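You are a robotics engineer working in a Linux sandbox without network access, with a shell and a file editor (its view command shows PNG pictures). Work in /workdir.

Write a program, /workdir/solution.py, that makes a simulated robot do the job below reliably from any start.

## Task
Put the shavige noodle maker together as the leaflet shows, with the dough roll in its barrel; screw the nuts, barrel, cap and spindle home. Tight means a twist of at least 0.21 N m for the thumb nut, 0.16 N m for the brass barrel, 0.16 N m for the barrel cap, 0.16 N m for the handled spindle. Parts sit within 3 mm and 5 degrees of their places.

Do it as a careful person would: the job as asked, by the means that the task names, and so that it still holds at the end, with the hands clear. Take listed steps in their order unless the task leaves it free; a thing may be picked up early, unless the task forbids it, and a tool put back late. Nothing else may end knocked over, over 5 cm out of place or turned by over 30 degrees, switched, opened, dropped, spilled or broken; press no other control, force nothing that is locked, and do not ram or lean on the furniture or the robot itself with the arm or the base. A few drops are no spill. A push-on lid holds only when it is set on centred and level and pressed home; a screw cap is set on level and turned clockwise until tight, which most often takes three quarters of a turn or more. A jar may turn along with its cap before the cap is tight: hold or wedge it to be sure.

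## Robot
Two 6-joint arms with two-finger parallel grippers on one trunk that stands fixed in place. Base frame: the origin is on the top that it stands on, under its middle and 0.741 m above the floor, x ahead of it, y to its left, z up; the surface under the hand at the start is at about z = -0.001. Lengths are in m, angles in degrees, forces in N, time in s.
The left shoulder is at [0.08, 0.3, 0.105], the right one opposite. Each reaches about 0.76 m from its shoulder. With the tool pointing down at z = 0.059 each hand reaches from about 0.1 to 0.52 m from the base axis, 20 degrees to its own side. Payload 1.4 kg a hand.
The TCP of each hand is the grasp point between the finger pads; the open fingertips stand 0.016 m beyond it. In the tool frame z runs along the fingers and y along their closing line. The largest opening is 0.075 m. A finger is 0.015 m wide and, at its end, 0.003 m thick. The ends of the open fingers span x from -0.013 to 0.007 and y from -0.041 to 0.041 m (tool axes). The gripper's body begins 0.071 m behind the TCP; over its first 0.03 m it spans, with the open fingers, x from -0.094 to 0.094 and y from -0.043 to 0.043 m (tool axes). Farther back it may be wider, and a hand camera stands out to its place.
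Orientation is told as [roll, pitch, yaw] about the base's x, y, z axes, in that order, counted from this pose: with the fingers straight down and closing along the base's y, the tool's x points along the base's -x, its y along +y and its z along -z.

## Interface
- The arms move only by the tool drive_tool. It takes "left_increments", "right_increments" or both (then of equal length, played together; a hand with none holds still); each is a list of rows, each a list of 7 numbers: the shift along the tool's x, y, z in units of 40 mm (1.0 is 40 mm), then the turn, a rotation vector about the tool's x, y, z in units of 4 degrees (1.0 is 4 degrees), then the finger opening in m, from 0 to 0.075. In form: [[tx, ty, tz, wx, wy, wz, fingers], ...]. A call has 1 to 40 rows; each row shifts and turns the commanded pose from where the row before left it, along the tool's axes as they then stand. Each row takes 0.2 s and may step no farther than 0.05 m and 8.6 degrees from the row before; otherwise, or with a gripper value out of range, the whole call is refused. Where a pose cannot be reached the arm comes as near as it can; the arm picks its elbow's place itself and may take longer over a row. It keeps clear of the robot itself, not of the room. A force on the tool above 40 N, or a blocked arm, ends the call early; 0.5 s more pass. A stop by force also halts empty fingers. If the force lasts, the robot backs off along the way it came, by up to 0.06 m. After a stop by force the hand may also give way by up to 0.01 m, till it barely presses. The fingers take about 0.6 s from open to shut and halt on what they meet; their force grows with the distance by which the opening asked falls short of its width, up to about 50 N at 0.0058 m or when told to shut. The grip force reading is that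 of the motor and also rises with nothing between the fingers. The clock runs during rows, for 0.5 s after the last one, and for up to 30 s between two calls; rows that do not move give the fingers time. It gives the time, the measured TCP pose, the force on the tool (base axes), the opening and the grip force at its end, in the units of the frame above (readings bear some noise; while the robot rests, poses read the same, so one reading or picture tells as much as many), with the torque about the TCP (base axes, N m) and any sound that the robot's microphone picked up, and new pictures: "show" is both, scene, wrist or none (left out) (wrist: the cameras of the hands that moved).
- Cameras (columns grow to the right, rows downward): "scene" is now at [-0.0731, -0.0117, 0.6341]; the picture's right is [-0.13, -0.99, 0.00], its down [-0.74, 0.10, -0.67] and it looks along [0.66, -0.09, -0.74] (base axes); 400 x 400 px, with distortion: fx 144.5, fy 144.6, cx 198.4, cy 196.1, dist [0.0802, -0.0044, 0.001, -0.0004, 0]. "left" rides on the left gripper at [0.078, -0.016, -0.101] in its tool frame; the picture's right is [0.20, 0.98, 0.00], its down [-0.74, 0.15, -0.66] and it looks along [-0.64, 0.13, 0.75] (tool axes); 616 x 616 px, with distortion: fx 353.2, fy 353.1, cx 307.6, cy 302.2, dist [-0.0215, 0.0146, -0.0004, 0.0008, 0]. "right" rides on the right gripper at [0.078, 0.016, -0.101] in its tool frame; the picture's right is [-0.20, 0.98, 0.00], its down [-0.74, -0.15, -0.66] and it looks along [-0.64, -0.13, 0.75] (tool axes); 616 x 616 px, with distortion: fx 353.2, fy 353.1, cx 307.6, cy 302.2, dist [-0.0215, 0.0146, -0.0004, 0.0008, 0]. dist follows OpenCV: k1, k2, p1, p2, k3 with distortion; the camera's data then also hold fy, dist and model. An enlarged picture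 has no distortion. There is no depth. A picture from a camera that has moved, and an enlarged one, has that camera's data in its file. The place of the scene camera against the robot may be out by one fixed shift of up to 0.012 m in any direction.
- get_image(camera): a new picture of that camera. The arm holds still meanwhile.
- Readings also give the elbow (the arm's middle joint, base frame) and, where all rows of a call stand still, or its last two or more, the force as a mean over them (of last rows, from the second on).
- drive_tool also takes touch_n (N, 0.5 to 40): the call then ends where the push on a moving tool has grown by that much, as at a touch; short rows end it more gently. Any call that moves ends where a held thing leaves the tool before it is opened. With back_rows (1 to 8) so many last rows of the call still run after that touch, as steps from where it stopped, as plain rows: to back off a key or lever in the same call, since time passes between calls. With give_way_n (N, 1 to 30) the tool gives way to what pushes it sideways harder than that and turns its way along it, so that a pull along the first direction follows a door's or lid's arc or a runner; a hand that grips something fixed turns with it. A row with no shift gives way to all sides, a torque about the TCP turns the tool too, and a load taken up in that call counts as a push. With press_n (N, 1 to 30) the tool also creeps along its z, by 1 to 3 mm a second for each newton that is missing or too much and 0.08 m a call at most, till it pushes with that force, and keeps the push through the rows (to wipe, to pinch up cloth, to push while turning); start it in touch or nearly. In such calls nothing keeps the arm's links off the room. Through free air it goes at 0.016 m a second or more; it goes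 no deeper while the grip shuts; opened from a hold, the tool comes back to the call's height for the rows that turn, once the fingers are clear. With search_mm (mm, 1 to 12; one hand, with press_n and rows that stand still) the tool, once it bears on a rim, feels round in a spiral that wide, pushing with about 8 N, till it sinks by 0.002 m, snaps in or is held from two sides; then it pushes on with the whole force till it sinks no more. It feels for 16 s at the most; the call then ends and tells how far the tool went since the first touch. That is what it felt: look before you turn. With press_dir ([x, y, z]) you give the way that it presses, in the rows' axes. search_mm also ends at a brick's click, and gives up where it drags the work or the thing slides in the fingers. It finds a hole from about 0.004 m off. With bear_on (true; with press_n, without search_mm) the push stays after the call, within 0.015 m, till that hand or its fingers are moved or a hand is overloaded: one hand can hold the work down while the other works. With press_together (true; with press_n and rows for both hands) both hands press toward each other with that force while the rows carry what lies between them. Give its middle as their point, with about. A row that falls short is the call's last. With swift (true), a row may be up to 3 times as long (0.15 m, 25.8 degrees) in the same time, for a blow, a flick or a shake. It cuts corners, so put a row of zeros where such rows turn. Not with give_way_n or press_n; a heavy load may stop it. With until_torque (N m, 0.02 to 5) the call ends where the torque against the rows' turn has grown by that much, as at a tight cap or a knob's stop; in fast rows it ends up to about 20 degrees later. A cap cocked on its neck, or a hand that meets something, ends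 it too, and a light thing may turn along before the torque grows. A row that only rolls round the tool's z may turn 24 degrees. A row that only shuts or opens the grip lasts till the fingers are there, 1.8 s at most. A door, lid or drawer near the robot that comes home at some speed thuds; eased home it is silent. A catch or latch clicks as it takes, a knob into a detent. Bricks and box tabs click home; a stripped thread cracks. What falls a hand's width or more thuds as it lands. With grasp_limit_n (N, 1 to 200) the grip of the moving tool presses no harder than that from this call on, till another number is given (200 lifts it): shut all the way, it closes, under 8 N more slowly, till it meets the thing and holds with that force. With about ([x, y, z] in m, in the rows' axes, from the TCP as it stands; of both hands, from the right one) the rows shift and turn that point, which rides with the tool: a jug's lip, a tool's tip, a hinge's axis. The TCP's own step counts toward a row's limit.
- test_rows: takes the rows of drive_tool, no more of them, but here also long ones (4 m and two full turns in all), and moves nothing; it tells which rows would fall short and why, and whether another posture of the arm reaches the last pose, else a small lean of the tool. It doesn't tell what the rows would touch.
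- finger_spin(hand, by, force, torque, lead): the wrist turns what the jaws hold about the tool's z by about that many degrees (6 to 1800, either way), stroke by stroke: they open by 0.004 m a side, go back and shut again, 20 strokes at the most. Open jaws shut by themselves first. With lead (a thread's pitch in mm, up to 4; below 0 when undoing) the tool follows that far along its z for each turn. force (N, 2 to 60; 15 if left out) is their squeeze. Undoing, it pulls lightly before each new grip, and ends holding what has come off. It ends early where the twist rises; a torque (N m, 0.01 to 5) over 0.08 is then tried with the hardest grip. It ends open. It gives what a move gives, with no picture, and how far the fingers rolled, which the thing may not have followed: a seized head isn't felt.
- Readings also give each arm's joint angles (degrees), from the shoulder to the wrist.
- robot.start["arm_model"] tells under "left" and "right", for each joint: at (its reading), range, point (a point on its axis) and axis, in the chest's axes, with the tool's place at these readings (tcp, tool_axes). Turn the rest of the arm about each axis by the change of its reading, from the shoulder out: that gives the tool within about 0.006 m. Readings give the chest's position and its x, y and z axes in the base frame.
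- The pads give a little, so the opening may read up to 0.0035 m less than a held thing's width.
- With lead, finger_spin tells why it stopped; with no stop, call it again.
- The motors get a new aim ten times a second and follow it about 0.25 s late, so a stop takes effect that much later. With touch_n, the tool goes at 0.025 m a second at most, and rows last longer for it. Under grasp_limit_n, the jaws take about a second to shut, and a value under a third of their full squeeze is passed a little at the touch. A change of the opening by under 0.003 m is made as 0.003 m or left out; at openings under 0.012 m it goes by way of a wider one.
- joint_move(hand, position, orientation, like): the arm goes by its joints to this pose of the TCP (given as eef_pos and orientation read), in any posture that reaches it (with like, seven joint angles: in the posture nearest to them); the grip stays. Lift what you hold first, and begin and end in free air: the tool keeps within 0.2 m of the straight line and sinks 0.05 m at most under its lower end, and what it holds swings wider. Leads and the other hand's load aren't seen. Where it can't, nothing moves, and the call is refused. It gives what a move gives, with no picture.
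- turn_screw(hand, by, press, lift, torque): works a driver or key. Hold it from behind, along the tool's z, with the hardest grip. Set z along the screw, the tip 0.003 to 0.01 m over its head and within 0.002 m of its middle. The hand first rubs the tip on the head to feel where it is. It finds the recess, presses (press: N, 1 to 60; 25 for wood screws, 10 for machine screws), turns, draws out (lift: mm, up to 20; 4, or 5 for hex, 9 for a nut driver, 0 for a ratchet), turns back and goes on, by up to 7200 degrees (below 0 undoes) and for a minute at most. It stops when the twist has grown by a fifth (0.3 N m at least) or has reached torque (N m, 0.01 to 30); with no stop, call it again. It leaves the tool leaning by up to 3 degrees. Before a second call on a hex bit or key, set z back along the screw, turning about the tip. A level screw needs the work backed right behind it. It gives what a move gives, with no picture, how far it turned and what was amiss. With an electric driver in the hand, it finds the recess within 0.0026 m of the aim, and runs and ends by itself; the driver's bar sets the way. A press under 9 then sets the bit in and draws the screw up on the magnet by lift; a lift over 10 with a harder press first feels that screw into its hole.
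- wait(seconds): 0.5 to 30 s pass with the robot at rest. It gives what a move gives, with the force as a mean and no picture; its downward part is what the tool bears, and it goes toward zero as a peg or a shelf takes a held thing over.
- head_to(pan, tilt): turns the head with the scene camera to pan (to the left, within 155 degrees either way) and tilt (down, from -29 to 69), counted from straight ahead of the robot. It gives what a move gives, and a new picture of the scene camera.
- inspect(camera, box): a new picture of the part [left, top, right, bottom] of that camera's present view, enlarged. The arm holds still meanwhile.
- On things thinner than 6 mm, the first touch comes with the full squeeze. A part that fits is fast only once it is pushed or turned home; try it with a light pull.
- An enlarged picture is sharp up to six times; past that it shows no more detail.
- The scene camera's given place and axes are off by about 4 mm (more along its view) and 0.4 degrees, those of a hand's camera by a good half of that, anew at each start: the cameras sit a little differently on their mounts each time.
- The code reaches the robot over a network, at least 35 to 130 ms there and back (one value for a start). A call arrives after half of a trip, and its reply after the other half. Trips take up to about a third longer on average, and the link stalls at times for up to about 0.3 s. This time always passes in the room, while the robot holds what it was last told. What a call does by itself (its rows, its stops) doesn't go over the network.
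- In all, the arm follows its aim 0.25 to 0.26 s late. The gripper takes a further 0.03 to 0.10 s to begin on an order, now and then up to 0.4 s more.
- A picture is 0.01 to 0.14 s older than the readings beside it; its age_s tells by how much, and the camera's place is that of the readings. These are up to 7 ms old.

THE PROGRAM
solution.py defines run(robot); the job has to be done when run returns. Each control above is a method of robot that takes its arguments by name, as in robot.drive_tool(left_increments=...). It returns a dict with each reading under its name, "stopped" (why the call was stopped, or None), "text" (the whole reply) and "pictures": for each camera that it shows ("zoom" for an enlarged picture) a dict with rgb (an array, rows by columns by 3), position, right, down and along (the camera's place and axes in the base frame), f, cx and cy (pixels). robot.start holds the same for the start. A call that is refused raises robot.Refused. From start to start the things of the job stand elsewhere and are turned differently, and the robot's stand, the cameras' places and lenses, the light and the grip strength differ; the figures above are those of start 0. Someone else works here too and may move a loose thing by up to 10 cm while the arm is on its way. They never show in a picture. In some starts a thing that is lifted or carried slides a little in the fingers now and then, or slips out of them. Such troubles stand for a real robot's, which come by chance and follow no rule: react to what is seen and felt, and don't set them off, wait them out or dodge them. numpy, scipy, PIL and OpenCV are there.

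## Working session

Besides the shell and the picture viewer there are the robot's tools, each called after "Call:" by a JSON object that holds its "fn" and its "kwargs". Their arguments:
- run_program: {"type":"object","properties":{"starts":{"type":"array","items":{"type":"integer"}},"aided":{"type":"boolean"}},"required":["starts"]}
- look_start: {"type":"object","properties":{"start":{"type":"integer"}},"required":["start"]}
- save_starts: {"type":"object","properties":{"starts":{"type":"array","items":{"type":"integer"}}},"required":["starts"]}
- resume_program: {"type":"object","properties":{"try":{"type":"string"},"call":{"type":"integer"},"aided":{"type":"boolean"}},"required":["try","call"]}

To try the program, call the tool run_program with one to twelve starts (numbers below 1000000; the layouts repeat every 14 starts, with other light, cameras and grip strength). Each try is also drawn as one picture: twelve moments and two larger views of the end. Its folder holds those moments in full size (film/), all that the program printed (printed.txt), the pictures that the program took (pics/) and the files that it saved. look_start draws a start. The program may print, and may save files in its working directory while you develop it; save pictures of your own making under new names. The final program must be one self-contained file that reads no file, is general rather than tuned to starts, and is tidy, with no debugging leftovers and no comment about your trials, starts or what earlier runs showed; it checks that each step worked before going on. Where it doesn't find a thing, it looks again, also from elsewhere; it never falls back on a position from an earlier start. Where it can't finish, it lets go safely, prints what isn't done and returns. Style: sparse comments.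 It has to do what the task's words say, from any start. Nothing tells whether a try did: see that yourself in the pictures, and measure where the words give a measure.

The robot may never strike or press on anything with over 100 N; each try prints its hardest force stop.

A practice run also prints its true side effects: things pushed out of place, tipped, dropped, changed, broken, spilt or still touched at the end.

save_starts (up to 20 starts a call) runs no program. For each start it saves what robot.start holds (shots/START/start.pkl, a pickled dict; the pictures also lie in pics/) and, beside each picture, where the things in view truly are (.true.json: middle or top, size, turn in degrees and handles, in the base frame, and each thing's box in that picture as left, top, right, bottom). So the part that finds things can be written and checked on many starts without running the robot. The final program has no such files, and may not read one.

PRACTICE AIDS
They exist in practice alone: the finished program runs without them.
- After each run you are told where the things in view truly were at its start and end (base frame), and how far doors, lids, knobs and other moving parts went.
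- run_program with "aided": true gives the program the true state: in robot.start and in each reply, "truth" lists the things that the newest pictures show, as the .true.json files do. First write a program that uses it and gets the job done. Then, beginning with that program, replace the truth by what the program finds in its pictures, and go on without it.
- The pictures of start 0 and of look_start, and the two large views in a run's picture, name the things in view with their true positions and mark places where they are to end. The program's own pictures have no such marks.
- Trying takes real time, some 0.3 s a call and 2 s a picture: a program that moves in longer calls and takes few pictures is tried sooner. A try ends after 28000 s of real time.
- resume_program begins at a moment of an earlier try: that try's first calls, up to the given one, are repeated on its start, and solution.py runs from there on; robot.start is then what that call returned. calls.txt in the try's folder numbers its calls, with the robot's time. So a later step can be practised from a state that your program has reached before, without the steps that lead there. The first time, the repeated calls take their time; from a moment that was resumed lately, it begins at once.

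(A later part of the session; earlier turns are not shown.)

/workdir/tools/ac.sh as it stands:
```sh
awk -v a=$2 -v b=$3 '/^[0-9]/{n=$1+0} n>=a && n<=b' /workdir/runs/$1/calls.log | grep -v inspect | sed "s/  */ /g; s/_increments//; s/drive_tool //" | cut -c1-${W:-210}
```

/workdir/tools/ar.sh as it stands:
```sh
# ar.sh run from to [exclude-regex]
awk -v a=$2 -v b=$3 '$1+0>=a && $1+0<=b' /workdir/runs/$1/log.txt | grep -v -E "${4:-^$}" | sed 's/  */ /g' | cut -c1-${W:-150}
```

```bash
cd /workdir; sh tools/ac.sh 061_start132 886 900; sh tools/ar.sh 061_start132 728 775 "arrived|PEEK" | cut -c1-110 | head -40; cat tools/show.py
```

```text
886 1269.6 {'right': 1} None 
 lag [ 0.28 0.62 -0.35 -1.07 0.3 -0.22] [ 1.76 0.5 4.71 -0.11 -0.73 -0.02] q [ 8. -70. 157. 5. 117. 6.] F [-5.5 3.1 -3.2]
889 1270.9 {'right': 1} None 
 lag [-0.02 -0.94 0.51 -2.3 0.2 -0.51] [-0.37 -0.92 8.32 -0.07 -2.54 -0.2 ] q [ 8. -70. 158. 4. 117. 6.] F [ 3.1 -2.3 1.9]
890 1273.5 {'right': 10} None 
 lag [ 0.13 0.44 -0.61 -0.17 0.08 0.61] [ 1.76 1.76 2.79 0.57 -0.74 0.05] q [ 33. -43. 153. -13. 173. 13.] F [-4.5 -1.1 -0.9]
891 1273.5 get_image {'camera': 'right'} None taken
892 1274.6 {'right': 1} None 
 lag [ 0.09 -0.03 -0.54 0.09 -0.25 0.55] [ 1.35 1.56 3.18 0.64 -0.8 0.36] q [ 34. -42. 153. -13. 173. 13.] F [-1.7 -2.4 -1. ]
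893 1276.3 {'right': 5} None 
 lag [-0.12 -1.78 -5.86 -6.97 1.9 -1.19] [ 2.09 0.58 53.61 6.74 -11.69 -1.67] q [ 33. -40. 145. 8. 170. 13.] F [ -5. -3.6 -23.5]
894 1277.9 {'right': 5} None 
 lag [ -0.73 1.15 -10.39 13.07 5.81 14.67] [ -9.65 -12.2 43.62 6.36 -8.8 -6.62] q [ 38. -42. 141. 14. 169. 12.] F [ -3. 0.5 -37.7]
895 1278.8 {'right': 4} stopped in row 2 (right hand): the force on the tool passed its limit at 41 N (the readings are from after the stop); the commanded pose is now the measured one stops so far: 1, the hard
 lag [ -1.04 1.91 -13.98 4.56 1.62 -0.88] [ 3.34 -1.51 71.93 3.45 -5.81 -2.28] q [ 38. -41. 142. 19. 166. 12.] F [-5. 2.7 -6.4]
896 1280.5 {'right': 5} None stops so far: 1, the hardest at 41 N
 lag [-0.51 1.85 1.42 3.93 -2.37 -0.45] [ 3.06 2.06 -22.31 -3.95 6.63 1.52] q [ 38. -41. 126. 27. 168. 11.] F [ 0.7 -4.2 -4.1]
897 1281.3 joint_move {'hand': 'left', 'position': [0.37507702568090445, -0.11126544590258854, 0.3115955180245628], 'orientation': [19.297066160173035, -72.42930432050066, -127.82185141411057], 'like': [37.2, 3
898 1285.9 {'left': 20} None stops so far: 1, the hardest at 41 N
 lag [-0.07 -0.83 1.01 0.16 0.62 0.44] [-4.46 0.19 -2.77 -0.02 0.37 0.82] q [-20. -20. 74. 81. 88. -1.] F [0.6 0. 0.4]
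899 1286.7 joint_move {'hand': 'right', 'position': [0.3002321477252324, -0.3163021659896317, 0.2990877207696421], 'orientation': [-67.0000000000001, -78.00000000000001, 26.70000000000007], 'like': [38.1, -40.6
900 1289.7 {'right': 12} None stops so far: 1, the hardest at 41 N
 lag [-0.22 0.34 -0.69 0.6 -0.47 0.17] [-0.38 0.83 1.54 0.53 0.09 -0.06] q [-16. -29. 90. 82. 95. 53.] F [-0.2 2.6 -3.3]
733 1148s held spindle score 0.66 seen 0.41 [ 0.2 -1.28 -0.08 -1.44 -1.79 -1. ]
733 1148s target cap score 0.77 seen 0.89 [-0.56 -0.24 -0.02 0.07 0.07 -0. ]
734 1148s side cap score 0.00 seen 0.00 [0. 0. 0. 0. 0. 0.]
736 1149s held spindle score 0.67 seen 0.41 [-0.37 0.15 -0.07 -0.27 0.62 0.25]
736 1149s target cap score 0.77 seen 1.00 [-0.05 -0.1 0.03 0.04 -0.11 -0. ]
737 1149s side cap score 0.00 seen 0.00 [0. 0. 0. 0. 0. 0.]
737 1149s align [-1.43 -2.48 -7.16 -0.43 0.43 0. ]
739 1150s held spindle score 0.67 seen 0.41 [ 0.15 0.09 0.01 -0.17 0.07 -0.21]
739 1150s target cap score 0.79 seen 1.00 [-0.37 -0.24 0.09 -0.02 0.04 -0. ]
740 1150s side cap score 0.00 seen 0.00 [0. 0. 0. 0. 0. 0.]
740 1150s align [-0.46 1.45 -0.67 -0.18 -0.3 -0. ]
742 1151s held spindle score 0.65 seen 0.41 [-1.42 1.04 -0.26 0.34 1.32 0.16]
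742 1151s target cap score 0.76 seen 1.00 [ 0.11 0.32 0.25 0.04 -0.05 -0. ]
743 1151s side cap score 0.00 seen 0.01 [0. 0. 0. 0. 0. 0.]
743 1151s align [ 1.84 -0.68 2.31 -0.94 -1.71 -0. ]
745 1152s held spindle score 0.66 seen 0.41 [ 1.64 -0.89 0.33 -1.01 -0.97 -0.2 ]
745 1152s target cap score 0.77 seen 1.00 [-0.08 -0.02 -0.2 -0.07 0.08 -0. ]
746 1152s side cap score 0.00 seen 0.00 [0. 0. 0. 0. 0. 0.]
746 1152s align [ 0.14 1.31 -1.22 0.38 1.12 0. ]
748 1154s held spindle score 0.66 seen 0.41 [ 0.02 0.4 0.04 -0.09 0.3 -0.16]
748 1154s target cap score 0.77 seen 1.00 [-0.17 -0.57 -0.08 0.03 0.04 -0. ]
749 1154s side cap score 0.00 seen 0.00 [0. 0. 0. 0. 0. 0.]
749 1154s align [ 1.75 0.84 1.68 0.48 -0.94 -0. ]
751 1155s held spindle score 0.66 seen 0.41 [-0.51 1.04 0.12 1.09 0.63 0. ]
751 1155s target cap score 0.77 seen 1.00 [ 0.21 0.08 0.37 0.05 -0.14 -0. ]
752 1155s side cap score 0.00 seen 0.02 [ 0. 0. 0. -0. 0. -0.]
752 1155s align [ 0.31 -0.98 0.35 -1.26 -0.81 -0. ]
754 1156s held spindle score 0.64 seen 0.41 [-3.39 2.62 0.04 1.8 3.21 -0.2 ]
754 1156s target cap score 0.77 seen 1.00 [ 0.04 0.49 -0.35 -0.02 0.07 -0. ]
755 1156s side cap score 0.00 seen 0.00 [0. 0. 0. 0. 0. 0.]
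755 1156s align [ 4.52 -2.17 -1.87 -2.44 -2.91 -0.01]
757 1157s held spindle score 0.67 seen 0.41 [ 4.43 -2.74 0.08 -2.56 -3.94 0.3 ]
757 1157s target cap score 0.74 seen 1.00 [ 0.09 0.49 0.26 -0.02 -0.03 -0. ]
758 1157s side cap score 0.00 seen 0.01 [0. 0. 0. 0. 0. 0.]
758 1157s align [-3.16 3.13 -0.43 1.98 3.46 0.01]
760 1158s held spindle score 0.65 seen 0.41 [-0.36 0.35 0.11 0.36 0.45 -0.04]
760 1158s target cap score 0.76 seen 1.00 [-0.09 -0.44 -0.27 0. 0.1 0. ]
761 1158s side cap score 0.00 seen 0.00 [0. 0. 0. 0. 0. 0.]
761 1158s align [ 1.12 -0.04 0.7 -0.81 -0.48 -0. ]
763 1159s held spindle score 0.68 seen 0.41 [ 0.4 -0.08 -0.05 -0.46 -0.13 0.09]
# show.py run cols size pattern... : overlays of debug fits -> v/a.png
import sys,glob,pickle,os; sys.path.insert(0,'/workdir/dev'); sys.path.insert(0,'/workdir/tools')
from f_body import *
from devtools import overlay, U
from lm import mont
def get(f):
    d=pickle.load(open(f,'rb')); sc=[(s,T) for s,T in zip([FINGERS[-1],FINGERS[1],PALM]*2,d['screens'])]
    v=View(cv2.imdecode(d['jpg'],1),d['f'],d['centre'],d['pose'],sc+[(SHAPES[k],T) for k,T in d['others']])
    return d,v,[Group(SHAPES[k],T) for k,T in d['rel']]
if __name__=='__main__':
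    raw='raw' in sys.argv; fs=[f for p in sys.argv[4:] for f in sorted(glob.glob(f'/workdir/runs/{sys.argv[1]}/dbg/*{p}*.pkl'))]; ims=[]
    fs=fs[:int(os.environ.get('N',24))]
    for f in fs:
        d,v,s=get(f); ims.append(overlay(v,[] if raw else [(s,d['fit'])],int(sys.argv[3])))
    mont(ims,int(sys.argv[2]),int(sys.argv[3]),[f.split('/')[-3][9:]+' '+os.path.basename(f)[:-4] for f in fs])
```

```bash
cd /workdir; python tools/show.py 061_start132 4 450 0733_held 0734_side 0763_held 0764_side 0887_held 0888_side 0888_cross 0905_gauge
```

```text
(no output)
```

View /workdir/v/a.png

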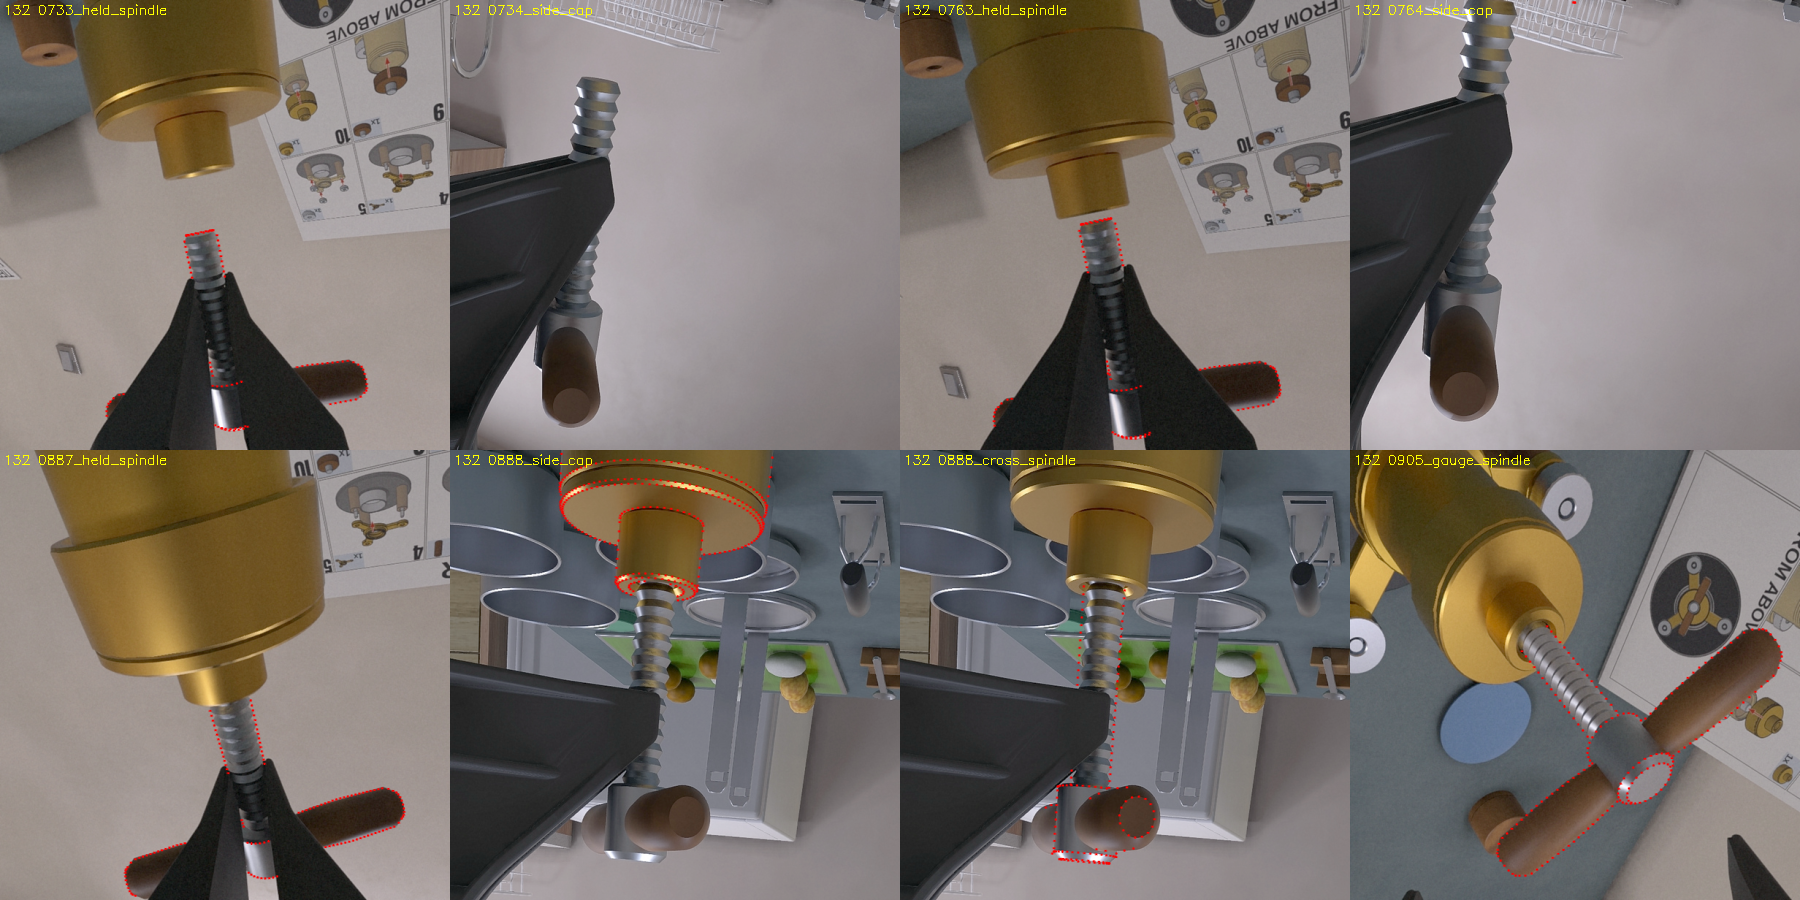

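```bash
cd /workdir && ls && wc -l dev/?_*.py && cat dev/o_job.py
```

```text
bak
built.py
dev
exp.json
inject.json
pics
runs
shots
solution.py
start0
tools
v
    87 dev/a_geom.py
   141 dev/b_solids.py
    41 dev/c_shapes.py
   195 dev/d_vision.py
    76 dev/e_chain.py
    73 dev/f_body.py
   182 dev/g_arm.py
   197 dev/h_bench.py
   118 dev/i_sight.py
   159 dev/j_find.py
   176 dev/k_survey.py
   136 dev/l_plan.py
   264 dev/m_hands.py
   204 dev/n_screw.py
   198 dev/o_job.py
  2247 total
from n_screw import *

# In the leaflet's order: the part, the one it is sighted against, the height of its seat over the base,
# the heights over that seat at which it enters and is let go, and the pitch of its thread (mm).
STEPS = ([("cup", "base", 12, 4, 0, 0)] + 3 * [("leg", "base", 12, 83, 0, 0)] + [("collar", "base", 72, 23, 0, 0)]
         + 3 * [("nut", "base", 80, 15, 7.5, 1.25)]
         + [("sieve", "collar", 88, 4, 0, 0), ("barrel", "collar", 80, 20, 6, 3), ("dough", "barrel", 100, 55, 33, 0),
            ("piston", "barrel", 136, 19, 0, 0), ("cap", "barrel", 143, 12, 9, 3), ("spindle", "cap", 164, 20, 16, 4)])


class Job(Screwing):
    """The whole assembly, step by step."""

    def __init__(self, robot):
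        super().__init__(robot)
        self.done, self.part, self.place, self.fittings = 0, None, None, 0

    def prepare(self):
        """Find the base, calibrate the arms on it and find the parts."""
        pan = min(max(self.robot.start["head pan, tilt"][0], -28), 28)
        self.lens = self.robot.head_to(pan=pan, tilt=58)["pictures"]["scene"]
        for _ in range(2):
            self.things, self.built, self.sightings, self.scene_fix = list(self.plates), [], [], np.eye(4)
            self.plan = self.overview(Plan(self.camera(None)[:3, 3], self.table))
            self.take_stock(self.plan, ["base"])
            self.map_clutter()
            self.seek(["base"], afresh=False)
            self.sight_base(None, self.plan, spread(8, 2))
            for arm in self.arms:
                self.make_way(arm)
                self.calibrate(arm)
            if all(arm.ready for arm in self.arms):
                break
        self.things = self.plates + self.built
        self.plan.pose, self.plan.table = self.scene_fix @ self.plan.pose, self.table
        self.take_stock(self.plan, LOOKS)
        self.map_clutter()
        self.seek(BANDS, afresh=False)

    def goal(self, kind, seat, mouth, let_go):
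        poses = shifted(seat, Z * (let_go + 3 * MM)) @ spins(120 if kind == "collar" else 10)
        station = self.station(kind, poses, mouth + 0.007 - let_go, [self.part])
        if kind == "spindle":
            outward = np.array([heading(seat[:3, 3] - arm.chain.points[0]) for arm in self.arms])
            askew = wrap(heading(poses[:, :3, 0].T) - outward[:, None] - 25 * DEG, np.pi)
            twisted = np.max([np.roll(station.costs, k, 1) for k in range(4)], 0)
            return Station(poses, twisted + (askew[..., None] / (30 * DEG)) ** 4)
        if kind in ("leg", "collar", "nut"):
            # The thin studs can only be sighted from well above.
            leans = np.arccos(-self.holds[kind].tools[:, 2, 2].clip(-1, 1))
            return Station(poses, station.costs + (np.maximum(leans - 25 * DEG, 0) / (6 * DEG)) ** 2)
        return station

    def fetch(self, kind, height, mouth, let_go):
        """Get a part into a hand that can fit it, and choose its place on the base; gives the arm."""
        self.place = None
        for _ in range(7):
            for thing in [t for t in self.things if not t.sure and t not in self.built]:
                self.lose(thing)
            self.seek([kind])
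            parts = [t for t in self.things if t.kind == kind and t not in self.built]
            seats = [self.base.pose @ shifted(T, Z * height) for T in (STUDS if LOOKS[kind][0] > 1 else [np.eye(4)])]
            taken = [t.pose[:3, 3] for t in self.built if t.kind == kind]
            seats = [seat for seat in seats if all(norm(seat[:3, 3] - spot) > 0.02 for spot in taken)]
            starts = [self.rest(part, part.pose, self.holds[kind].spin) for part in parts]
            goals = [self.goal(kind, seat, mouth, let_go) for seat in seats]
            costs = np.minimum([[(start.best + goal.best).min() for goal in goals] for start in starts], 50)
            i, j = min(zip(*linear_sum_assignment(costs)), key=lambda ij: (parts[ij[0]] is not self.part, costs[ij]))
            side, hold, station = self.next_move(parts[i], starts[i], goals[j])
            arm, self.part, parts[i].pose = self.arms[side], parts[i], starts[i].pose(side, hold)
            self.pick(arm, self.part, hold)
            if station is goals[j]:
                self.place = inv(self.base.pose) @ shifted(station.pose(side, hold), -Z * (let_go + 3 * MM))
                return arm
            self.set_down(arm, station.pose(side, hold))
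        raise Trouble("the %s does not come to hand" % kind)

    def off_seat(self):
        return inv(self.base.pose @ self.place) @ self.part.pose

    def confirm(self, arm, guide, rest):
        """Gives the arm that sees the part in its place, at most that high over its seat; looks twice if need be."""
        part, expected = self.part, inv(self.base.pose) @ self.part.pose
        for slant in (50 * DEG, 25 * DEG):
            arm = arm or self.hover(part.centre, slant)
            part.pose = self.base.pose @ expected
            if arm and self.gauge(arm, part, guide, 90):
                off, loose = self.off_seat(), 3 if part in self.built or part.kind == "dough" else 1
                self.log("off seat", part.kind, off[:3, 3] / MM, tilt(off) / DEG)
                self.leaning = unit(part.pose[:3, 2] * (1, 1, 0))
                degrees = 2 if part.kind == "piston" and self.fittings < 3 else 4 * loose
                if max(norm(off[:2, 3]), off[2, 3] - rest) < 2.5 * MM * loose and tilt(off) < degrees * DEG:
                    return arm
            arm = None
        return None

    def step(self, kind, guide, *sizes):
        height, mouth, let_go, pitch = np.multiply(sizes, MM)
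        guide, rest, arm = next(t for t in self.built if t.kind == guide), let_go * (pitch > 0), None
        self.shift(self.built, self.level())
        if self.place is not None and norm(self.off_seat()[:2, 3]) < 0.02:
            if self.part not in self.built:
                self.part.pose = self.base.pose @ shifted(self.place, Z * rest)
            arm = self.confirm(None, guide, rest)
        del self.built[self.done + 1:]
        if not arm:
            arm = self.fetch(kind, height, mouth, let_go)
            self.insert(arm, guide, self.base.pose @ self.place, mouth, let_go)
            self.fittings += 1
            self.part.pose = self.base.pose @ shifted(self.place, Z * rest)
            arm = self.confirm(arm, guide, rest)
            if not arm:
                self.place = None
                raise Trouble("the %s does not sit right" % kind)
            self.part.pose[2, 3] += rest - pitch / 12 * (kind == "spindle") - self.off_seat()[2, 3]
        self.built.append(self.part)
        if pitch:
            self.screw(arm, self.part, guide, self.place, pitch)
        if kind != "spindle":
            self.part.pose = self.base.pose @ self.place
        self.done, self.part, self.place, self.fittings, self.shunned = self.done + 1, None, None, 0, []

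    def put_away(self, arm):
        part, side = arm.load, self.arms.index(arm)
        for tilts in ((0, 90) if part.kind != "spindle" else (90,), (0, 180)):
            station = min(self.stops(part, tilts), key=lambda s: s.best[side, part.hold] + 3 * tilt(s.poses[0]))
            if station.best[side, part.hold] < np.inf:
                return self.set_down(arm, station.pose(side, part.hold))
        return self.set_down(arm, part.source)

    def find_work(self):
        """Look for the base, with all that is on it, from above."""
        plan = self.glance(self.base.pose[:3, 3])
        if plan:
            solids = [Group(t.solids, inv(self.base.pose) @ t.pose) for t in self.built]
            guesses = self.level() @ frame(R=rot(np.outer(np.arange(-56, 57, 8) * DEG, Z)))
            fit = locate(solids, guesses, spread((40, 40, 1), (0.3, 0.3, 4)), [plan], keep=6)
            self.log("work", fit.score, gap(self.base.pose, fit.pose) / TWIST)
            if fit.score > 0.4:
                self.shift(self.built, fit.pose)

    def recover(self):
        """Empty the hands, back them off and make sure of where the work stands."""
        for arm in self.arms:
            if arm.load and not grips(arm, arm.load, arm.load.width):
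                arm.unload()
            if arm.gape and not arm.load:
                arm.open(arm.gape)
            if self.clearance(arm, arm.q[None], self.hand(arm), [arm.load]) < 0.01:
                self.withdraw(arm)
            if arm.load:
                self.put_away(arm)
        if self.built and not self.base.sure:
            self.find_work()

    def persist(self, tries, action, *args):
        for attempt in range(1, tries + 1):
            try:
                if attempt > 1:
                    self.recover()
                return action(*args)
            except (Trouble, ValueError, self.robot.Refused) as trouble:
                self.log("TROUBLE", trouble)
                if attempt == tries:
                    raise

    def raise_hands(self):
        for arm in self.arms:
            over = arm.chain.points[0] * (1, 1, 0) + (0.32, 0, 0.27)
            arm.follow([arm.chain.inverse(frame(over, grip_axes(0, 35 * DEG)))])

    def clear_hands(self):
        for arm in self.arms:
            if arm.load or arm.gape:
                raise Trouble("the %s hand still holds on" % arm.side)
            self.park(arm)

    def assemble(self):
        self.persist(2, self.raise_hands)
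        self.persist(3, self.prepare)
        self.save("0")
        for step in STEPS:
            self.log("STEP", self.done, step[0])
            self.persist(7, self.step, *step)
            self.save(str(self.done))


def run(robot):
    job = Job(robot)
    for stage in (job.assemble, lambda: job.persist(4, job.clear_hands)):
        try:
            stage()
        except (Trouble, ValueError, robot.Refused) as trouble:
            print("Stopped: %s." % trouble)
    if job.done < len(STEPS):
        print("Not done: %s." % ", ".join(step[0] for step in STEPS[job.done:]))
    else:
        print("The noodle maker is put together.")
```

```bash
cd /workdir && cat dev/m_hands.py
```

```text
from l_plan import *

SQUEEZE = {"cup": 15, "leg": 25, "collar": 40, "nut": 25, "sieve": 20, "barrel": 40, "dough": 3.5, "piston": 45,
           "cap": 40, "spindle": 40}
WITNESSED = ("spindle",)


def tilt(pose):
    return norm(swing(pose[:3, 2], Z))


def grips(arm, part, width):
    return width - (9 if part.kind == "dough" else 5) * MM < arm.width < width + 3 * MM


class Hands(Planner):
    """Picking parts up, setting them down and fitting them, guided by the hands' cameras."""

    def __init__(self, robot):
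        super().__init__(robot)
        self.leaning = np.zeros(3)

    def check(self, arm, part, shift):
        """Measure a part anew; tells whether it is still there."""
        view = self.look(arm, around([part], (3 * shift + 4) * MM))
        turn = 4 * (part.kind in PERIODS or abs(part.pose[2, 2]) < 0.9)
        guesses = [turned(part.pose, part.centre, Z * yaw * DEG) for yaw in {0, -1.5 * turn, 1.5 * turn}]
        fit = self.match(part, view, spread((shift, shift, 2), (2, 2, turn)), guesses, thorough=True)
        self.debug("check", view, [part], fit)
        part.sure = fit.score > LEAST.get(part.kind, 0.5)
        if part.sure:
            change, axis = gap(part.pose, fit.pose), part.pose[:3, 2] * (part.kind not in PERIODS)
            part.pose = nudged(part.pose, change - np.r_[0, 0, 0, axis] * (change[3:] @ axis))
        return part.sure

    def pick(self, arm, part, number):
        hold, width = self.holds[part.kind].tools[number], self.holds[part.kind].widths[number]
        self.make_way(arm)
        arm.opening = self.holds[part.kind].openings[number]
        self.shunned.append(part.pose @ hold)
        self.travel(arm, self.escape(arm, part.pose @ hold)[-1])
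        if not self.check(arm, part, 6):
            raise Trouble("the %s is not where it was" % part.kind)
        if self.clearance(arm, arm.chain.inverse(part.pose @ hold)[None], self.hand(arm), [part]) < -MM:
            raise Trouble("no room to take the %s that way" % part.kind)
        self.close_in(arm, part.pose @ hold)
        self.check(arm, part, 2)
        for _ in range(4):
            miss = gap(arm.tool, part.pose @ hold)
            self.log("miss", miss / TWIST)
            if norm(miss[:3] / (1.5, 1.5, 1)) < MM:
                break
            arm.nudge(arm.tool, miss, (0.9, 0.9, 0.6, 1.5, 1.5, 1.5) * TWIST)
        miss, part.sure = gap(arm.tool, part.pose @ hold)[:3] @ arm.tool[:3, :3], False
        if norm(miss) > 5 * MM:
            raise Trouble("the fingers do not get around the %s" % part.kind)
        arm.shut(SQUEEZE[part.kind])
        self.log("shut", arm.width / MM)
        if not grips(arm, part, width):
            raise Trouble("the fingers did not close on the %s" % part.kind)
        arm.load, part.hold, part.width, part.source, part.witness = part, number, width, part.pose, None
        part.anchor = part.grip = shifted(inv(hold), miss * (1, 0, 1))
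        self.withdraw(arm)

    def release(self, arm):
        width = arm.load.width
        arm.unload()
        arm.open(width + GAP)
        self.withdraw(arm)

    def squash(self, part, view, prior):
        """Give a soft part the shape that it shows between the pads."""
        closing, shapes = part.anchor[1, :3], []
        for share in np.arange(0.04, 0.2, 0.012):
            part.solids = [Group(SHAPES[part.kind], frame(R=np.eye(3) - share * np.outer(closing, closing)))]
            shapes.append((self.match(part, view, prior, [part.pose]).score, part.solids))
        part.solids = max(shapes, key=lambda shape: shape[0])[1]

    def track_load(self, arm, view, search):
        """Measure how the held part sits: the pads keep it centred, but it may shift and swivel between them."""
        part, pad, closing = arm.load, apply(arm.tool, PAD), arm.tool[:3, 1]
        part.pose, anchor = arm.tool @ part.grip, arm.tool @ part.anchor
        axis = arm.tool[:3, 2] if part.kind == "spindle" else anchor[:3, 2]
        effect = np.kron(np.eye(2), np.array([np.cross(closing, axis), closing, axis]).T)
        effect[:3, 3:] = np.cross(effect[:3, :3].T, anchor[:3, 3] - pad).T
        swivels = 4 if part.kind == "spindle" else 0.8, 4, 3 * (part.kind in PERIODS)
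        # The size of the squashed dough does not tell its distance.
        prior = effect @ spread((2.5 * (part.kind != "dough"), 0.5, 2.5), swivels) @ effect.T
        if part.kind == "dough" and search:
            self.squash(part, view, prior)
        fit = self.match(part, view, prior, [part.pose] * search, anchor)
        if fit.score < 0.55:
            guesses = [turned(anchor, pad, closing * swivel * DEG) @ frame(R=rot(Z * spin * DEG))
                       for swivel in range(-18, 19, 6) for spin in (range(-12, 13, 4) if part.kind in PERIODS else [0])]
            swivelled = self.match(part, view, 1.5 * prior, guesses)
            fit = swivelled if swivelled.score > fit.score + 0.025 else fit
        self.debug("held", view, [part], fit)
        if fit.score < 0.3 or not grips(arm, part, part.width):
            raise Trouble("the %s does not show in the hand" % part.kind)
        part.pose = fit.pose
        if part.kind == "spindle":
            part.pose = trace_thread(fit.pose, view, unit(np.cross(fit.pose[:3, 2], part.centre - view.pose[:3, 3])))
        part.grip = inv(arm.tool) @ part.pose

    def level(self):
        return frame(np.r_[self.base.pose[:2, 3], self.table], rot(Z * heading(self.base.pose[:3, 0])))

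    def track_work(self, guide, view, shift):
        """Measure where the work stands, by one of its parts."""
        anchor = self.level() @ inv(self.base.pose) @ guide.pose
        fit = self.match(guide, view, spread((shift, shift, 1.3), (0.3, 0.3, 0.5)), [anchor] * (shift > 1), anchor)
        self.debug("target", view, [guide], fit)
        if fit.seen < 0.04:
            return
        self.base.sure = fit.score > 0.35
        if not self.base.sure:
            raise Trouble("the %s is not where it was" % guide.kind)
        self.shift(self.built, fit.pose @ inv(guide.pose) @ self.base.pose)

    def call_witness(self, arm):
        """Bring the other hand's camera to where it sees the held part from the side."""
        other, points = self.other(arm), apply(arm.tool @ arm.load.grip, arm.load.skin[::4])
        middle = points.mean(0)
        choices = self.viewpoints(other, middle, 0.25, 0.55, 0.15, 2000, (-10, 110))
        if other.ready and len(choices):
            eyes = (other.chain.forward(choices) @ other.mount)[:, :3, 3]
            across = abs(np.cross(unit(eyes - middle), self.camera(arm)[:3, 3] - middle)[:, 2])
            shown = [1 - hidden(gripper(arm.tool, arm.width), eye, points).mean() for eye in eyes]
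            self.travel(other, choices[(across * shown).argmax()])
            arm.regain_aim()
            arm.load.witness, other.adrift = other, True

    def cross_check(self, arm, guide):
        """Let the witness measure what the holding hand sees poorly: how far from it the held part is, and leans."""
        part = arm.load
        view = self.look(part.witness, around([part, guide], 0.012)).behind(gripper(arm.tool, arm.width))
        fit = self.match(guide, view, spread(3, 0.3), [guide.pose])
        self.debug("side", view, [guide], fit)
        if fit.score > 0.45 and fit.seen > 0.1:
            view.pose = guide.pose @ inv(fit.pose) @ view.pose
            axes = np.kron(np.eye(2), rot(Z * heading(part.centre - self.camera(arm)[:3, 3])))
            guesses = [turned(part.pose, part.centre, axes[:3, 1] * lean * DEG) for lean in range(-6, 7, 3)]
            prior = axes @ spread((3, 0, 1.5), (0, 3, 3 * (part.kind == "spindle"))) @ axes.T
            fit = self.match(part, view, prior, guesses)
            self.debug("cross", view, [part], fit)
            if fit.score > 0.45 and fit.seen > 0.3:
                part.pose = fit.pose
            if part.kind == "spindle":
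                part.pose = trace_thread(part.pose, view, axes[:3, 0])
            part.grip = inv(arm.tool) @ part.pose
            self.log("grip", gap(part.anchor, part.grip) / TWIST)

    def compare(self, arm, guide, shift):
        """Measure the held part and the one it is to meet in one picture."""
        arm.load.pose = arm.tool @ arm.load.grip
        view = self.look(arm, around([arm.load, guide], (3 * shift + 3) * MM))
        self.track_load(arm, view, shift > 1)
        self.track_work(guide, view, shift)
        if arm.load.witness:
            self.cross_check(arm, guide)

    def miss(self, arm, goal):
        part = arm.load
        part.pose = arm.tool @ part.grip
        miss = gap(part.pose, goal)
        if part.kind != "collar":
            miss[3:] = swing(part.pose[:3, 2], goal[:3, 2])
        return miss

    def bring(self, arm, goal, pace, free):
        twist = self.miss(arm, goal)
        arm.straight(nudged(arm.load.pose, twist) @ inv(arm.load.grip), pace, free)

    def align(self, arm, guide, place):
        """Bring the held part to a place given in the frame of the guide."""
        tolerance = (0.45, 0.45, 1.5, 1.2, 1.2, 0.45 if arm.load.kind == "collar" else 20) * TWIST
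        for attempt in range(14):
            self.compare(arm, guide, 1)
            miss = self.miss(arm, guide.pose @ place)
            self.log("align", miss / TWIST)
            if norm(miss / tolerance) < 1.6 + 0.1 * attempt:
                return
            arm.nudge(arm.load.pose, miss, tolerance)
        raise Trouble("the %s will not line up" % arm.load.kind)

    def enter(self, arm, guide, place, depth):
        """Dip the held part below a place at the mouth; tells whether it went in."""
        for attempt in range(3):
            miss = self.miss(arm, guide.pose @ place) * (1, 1, 1, 0, 0, 0)
            miss[2] -= depth
            arm.nudge(arm.load.pose, miss, (0.4, 0.4, 1, 2.5, 2.5, 2) * TWIST, False)
            self.compare(arm, guide, 1)
            miss = self.miss(arm, guide.pose @ place)
            self.log("enter", miss / TWIST, arm.force)
            if miss[2] > 0.5 * depth and norm(miss[:2]) < 3 * MM:
                return True
        return False

    def tamp(self, arm, seat):
        """The dough lands aslant: press it level, too lightly to dent it, and prop the piston against its leaning."""
        for aside, height in ((0, -10), (3.5, 3), (3.5, -2)):
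            self.bring(arm, shifted(seat, (aside * self.leaning + height * Z) * MM), 0.3, False)
            self.log("tamp", self.miss(arm, seat) / TWIST, arm.force)

    def insert(self, arm, guide, seat, mouth, let_go):
        """Lower the held part through the mouth and let go of it, at these heights over its seat."""
        part, seat = arm.load, inv(guide.pose) @ seat

        def over(height):
            return guide.pose @ shifted(seat, Z * height)

        self.shunned.append(over(let_go + 3 * MM) @ inv(part.grip))
        self.travel(arm, self.escape(arm, over(mouth + 0.01) @ inv(part.grip), 1)[-1])
        if part.kind in WITNESSED:
            self.call_witness(arm)
        self.compare(arm, guide, 3)
        self.close_in(arm, over(mouth + 0.007) @ inv(part.grip), 1)
        for attempt in range(4):
            self.align(arm, guide, shifted(seat, Z * (mouth + 0.003)))
            if self.enter(arm, guide, shifted(seat, Z * mouth), min(mouth - let_go + MM, 0.005)):
                self.bring(arm, over(let_go - (5 if part.kind == "piston" else 1) * MM), 0.3, False)
                miss = self.miss(arm, over(let_go))
                self.log("lowered", miss / TWIST, arm.force)
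                if max(norm(miss[:2]), -miss[2]) < 5 * MM:
                    break
            self.bring(arm, over(mouth + 0.007), 0.3, False)
            if attempt and not part.witness:
                self.call_witness(arm)
            self.compare(arm, guide, 2)
        else:
            raise Trouble("the %s does not go in" % part.kind)
        for _ in range(3 * (part.kind == "dough")):
            miss = self.miss(arm, over(let_go))
            if norm(miss[:2]) > MM:
                arm.nudge(part.pose, miss, (0.5, 0.5, 2, 1.2, 1.2, 20) * TWIST)
        if part.kind == "piston":
            self.tamp(arm, over(0))
        if part.kind == "spindle":
            twists = frame(R=rot(np.outer(np.arange(1, 7) * -5 * DEG, Z)))
            tools = nudged(part.pose, self.miss(arm, over(let_go - 2 * MM))) @ twists @ inv(part.grip)
            arm.follow(arm.chain.inverse(tools), 0.5, False)
        self.release(arm)
        self.make_way(arm)

    def set_down(self, arm, pose):
        """Put the held part on the table, making up for its swivel in the fingers as far as there is room."""
        part = arm.load
        self.make_way(arm)
        self.shunned.append(pose @ inv(part.anchor))
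        self.travel(arm, self.escape(arm, pose @ inv(part.anchor), 4)[-1])
        part.pose = arm.tool @ part.grip
        self.track_load(arm, self.look(arm, around([part], 0.012)), True)
        poses = line(pose @ inv(part.anchor) @ part.grip, pose, 6)[::-1]
        poses[:, 2, 3] = self.table - (poses[:, 2, :3] @ part.skin.T).min(1)
        q = arm.chain.inverse(poses @ inv(part.grip))
        best = poses[np.minimum(self.clearance(arm, q, arm.hull.hand(arm.width), [part]), MM).argmax()]
        self.close_in(arm, best @ inv(part.grip), 3)
        miss = gap(arm.tool @ part.grip, shifted(best, -1.5 * MM * Z))
        self.log("set down", miss / TWIST)
        if miss[2] < -MM:
            arm.nudge(arm.tool @ part.grip, miss * (0, 0, 1, 0, 0, 0), TWIST, False)
        self.release(arm)
        part.pose = pose
        self.check(arm, part, 6)
```

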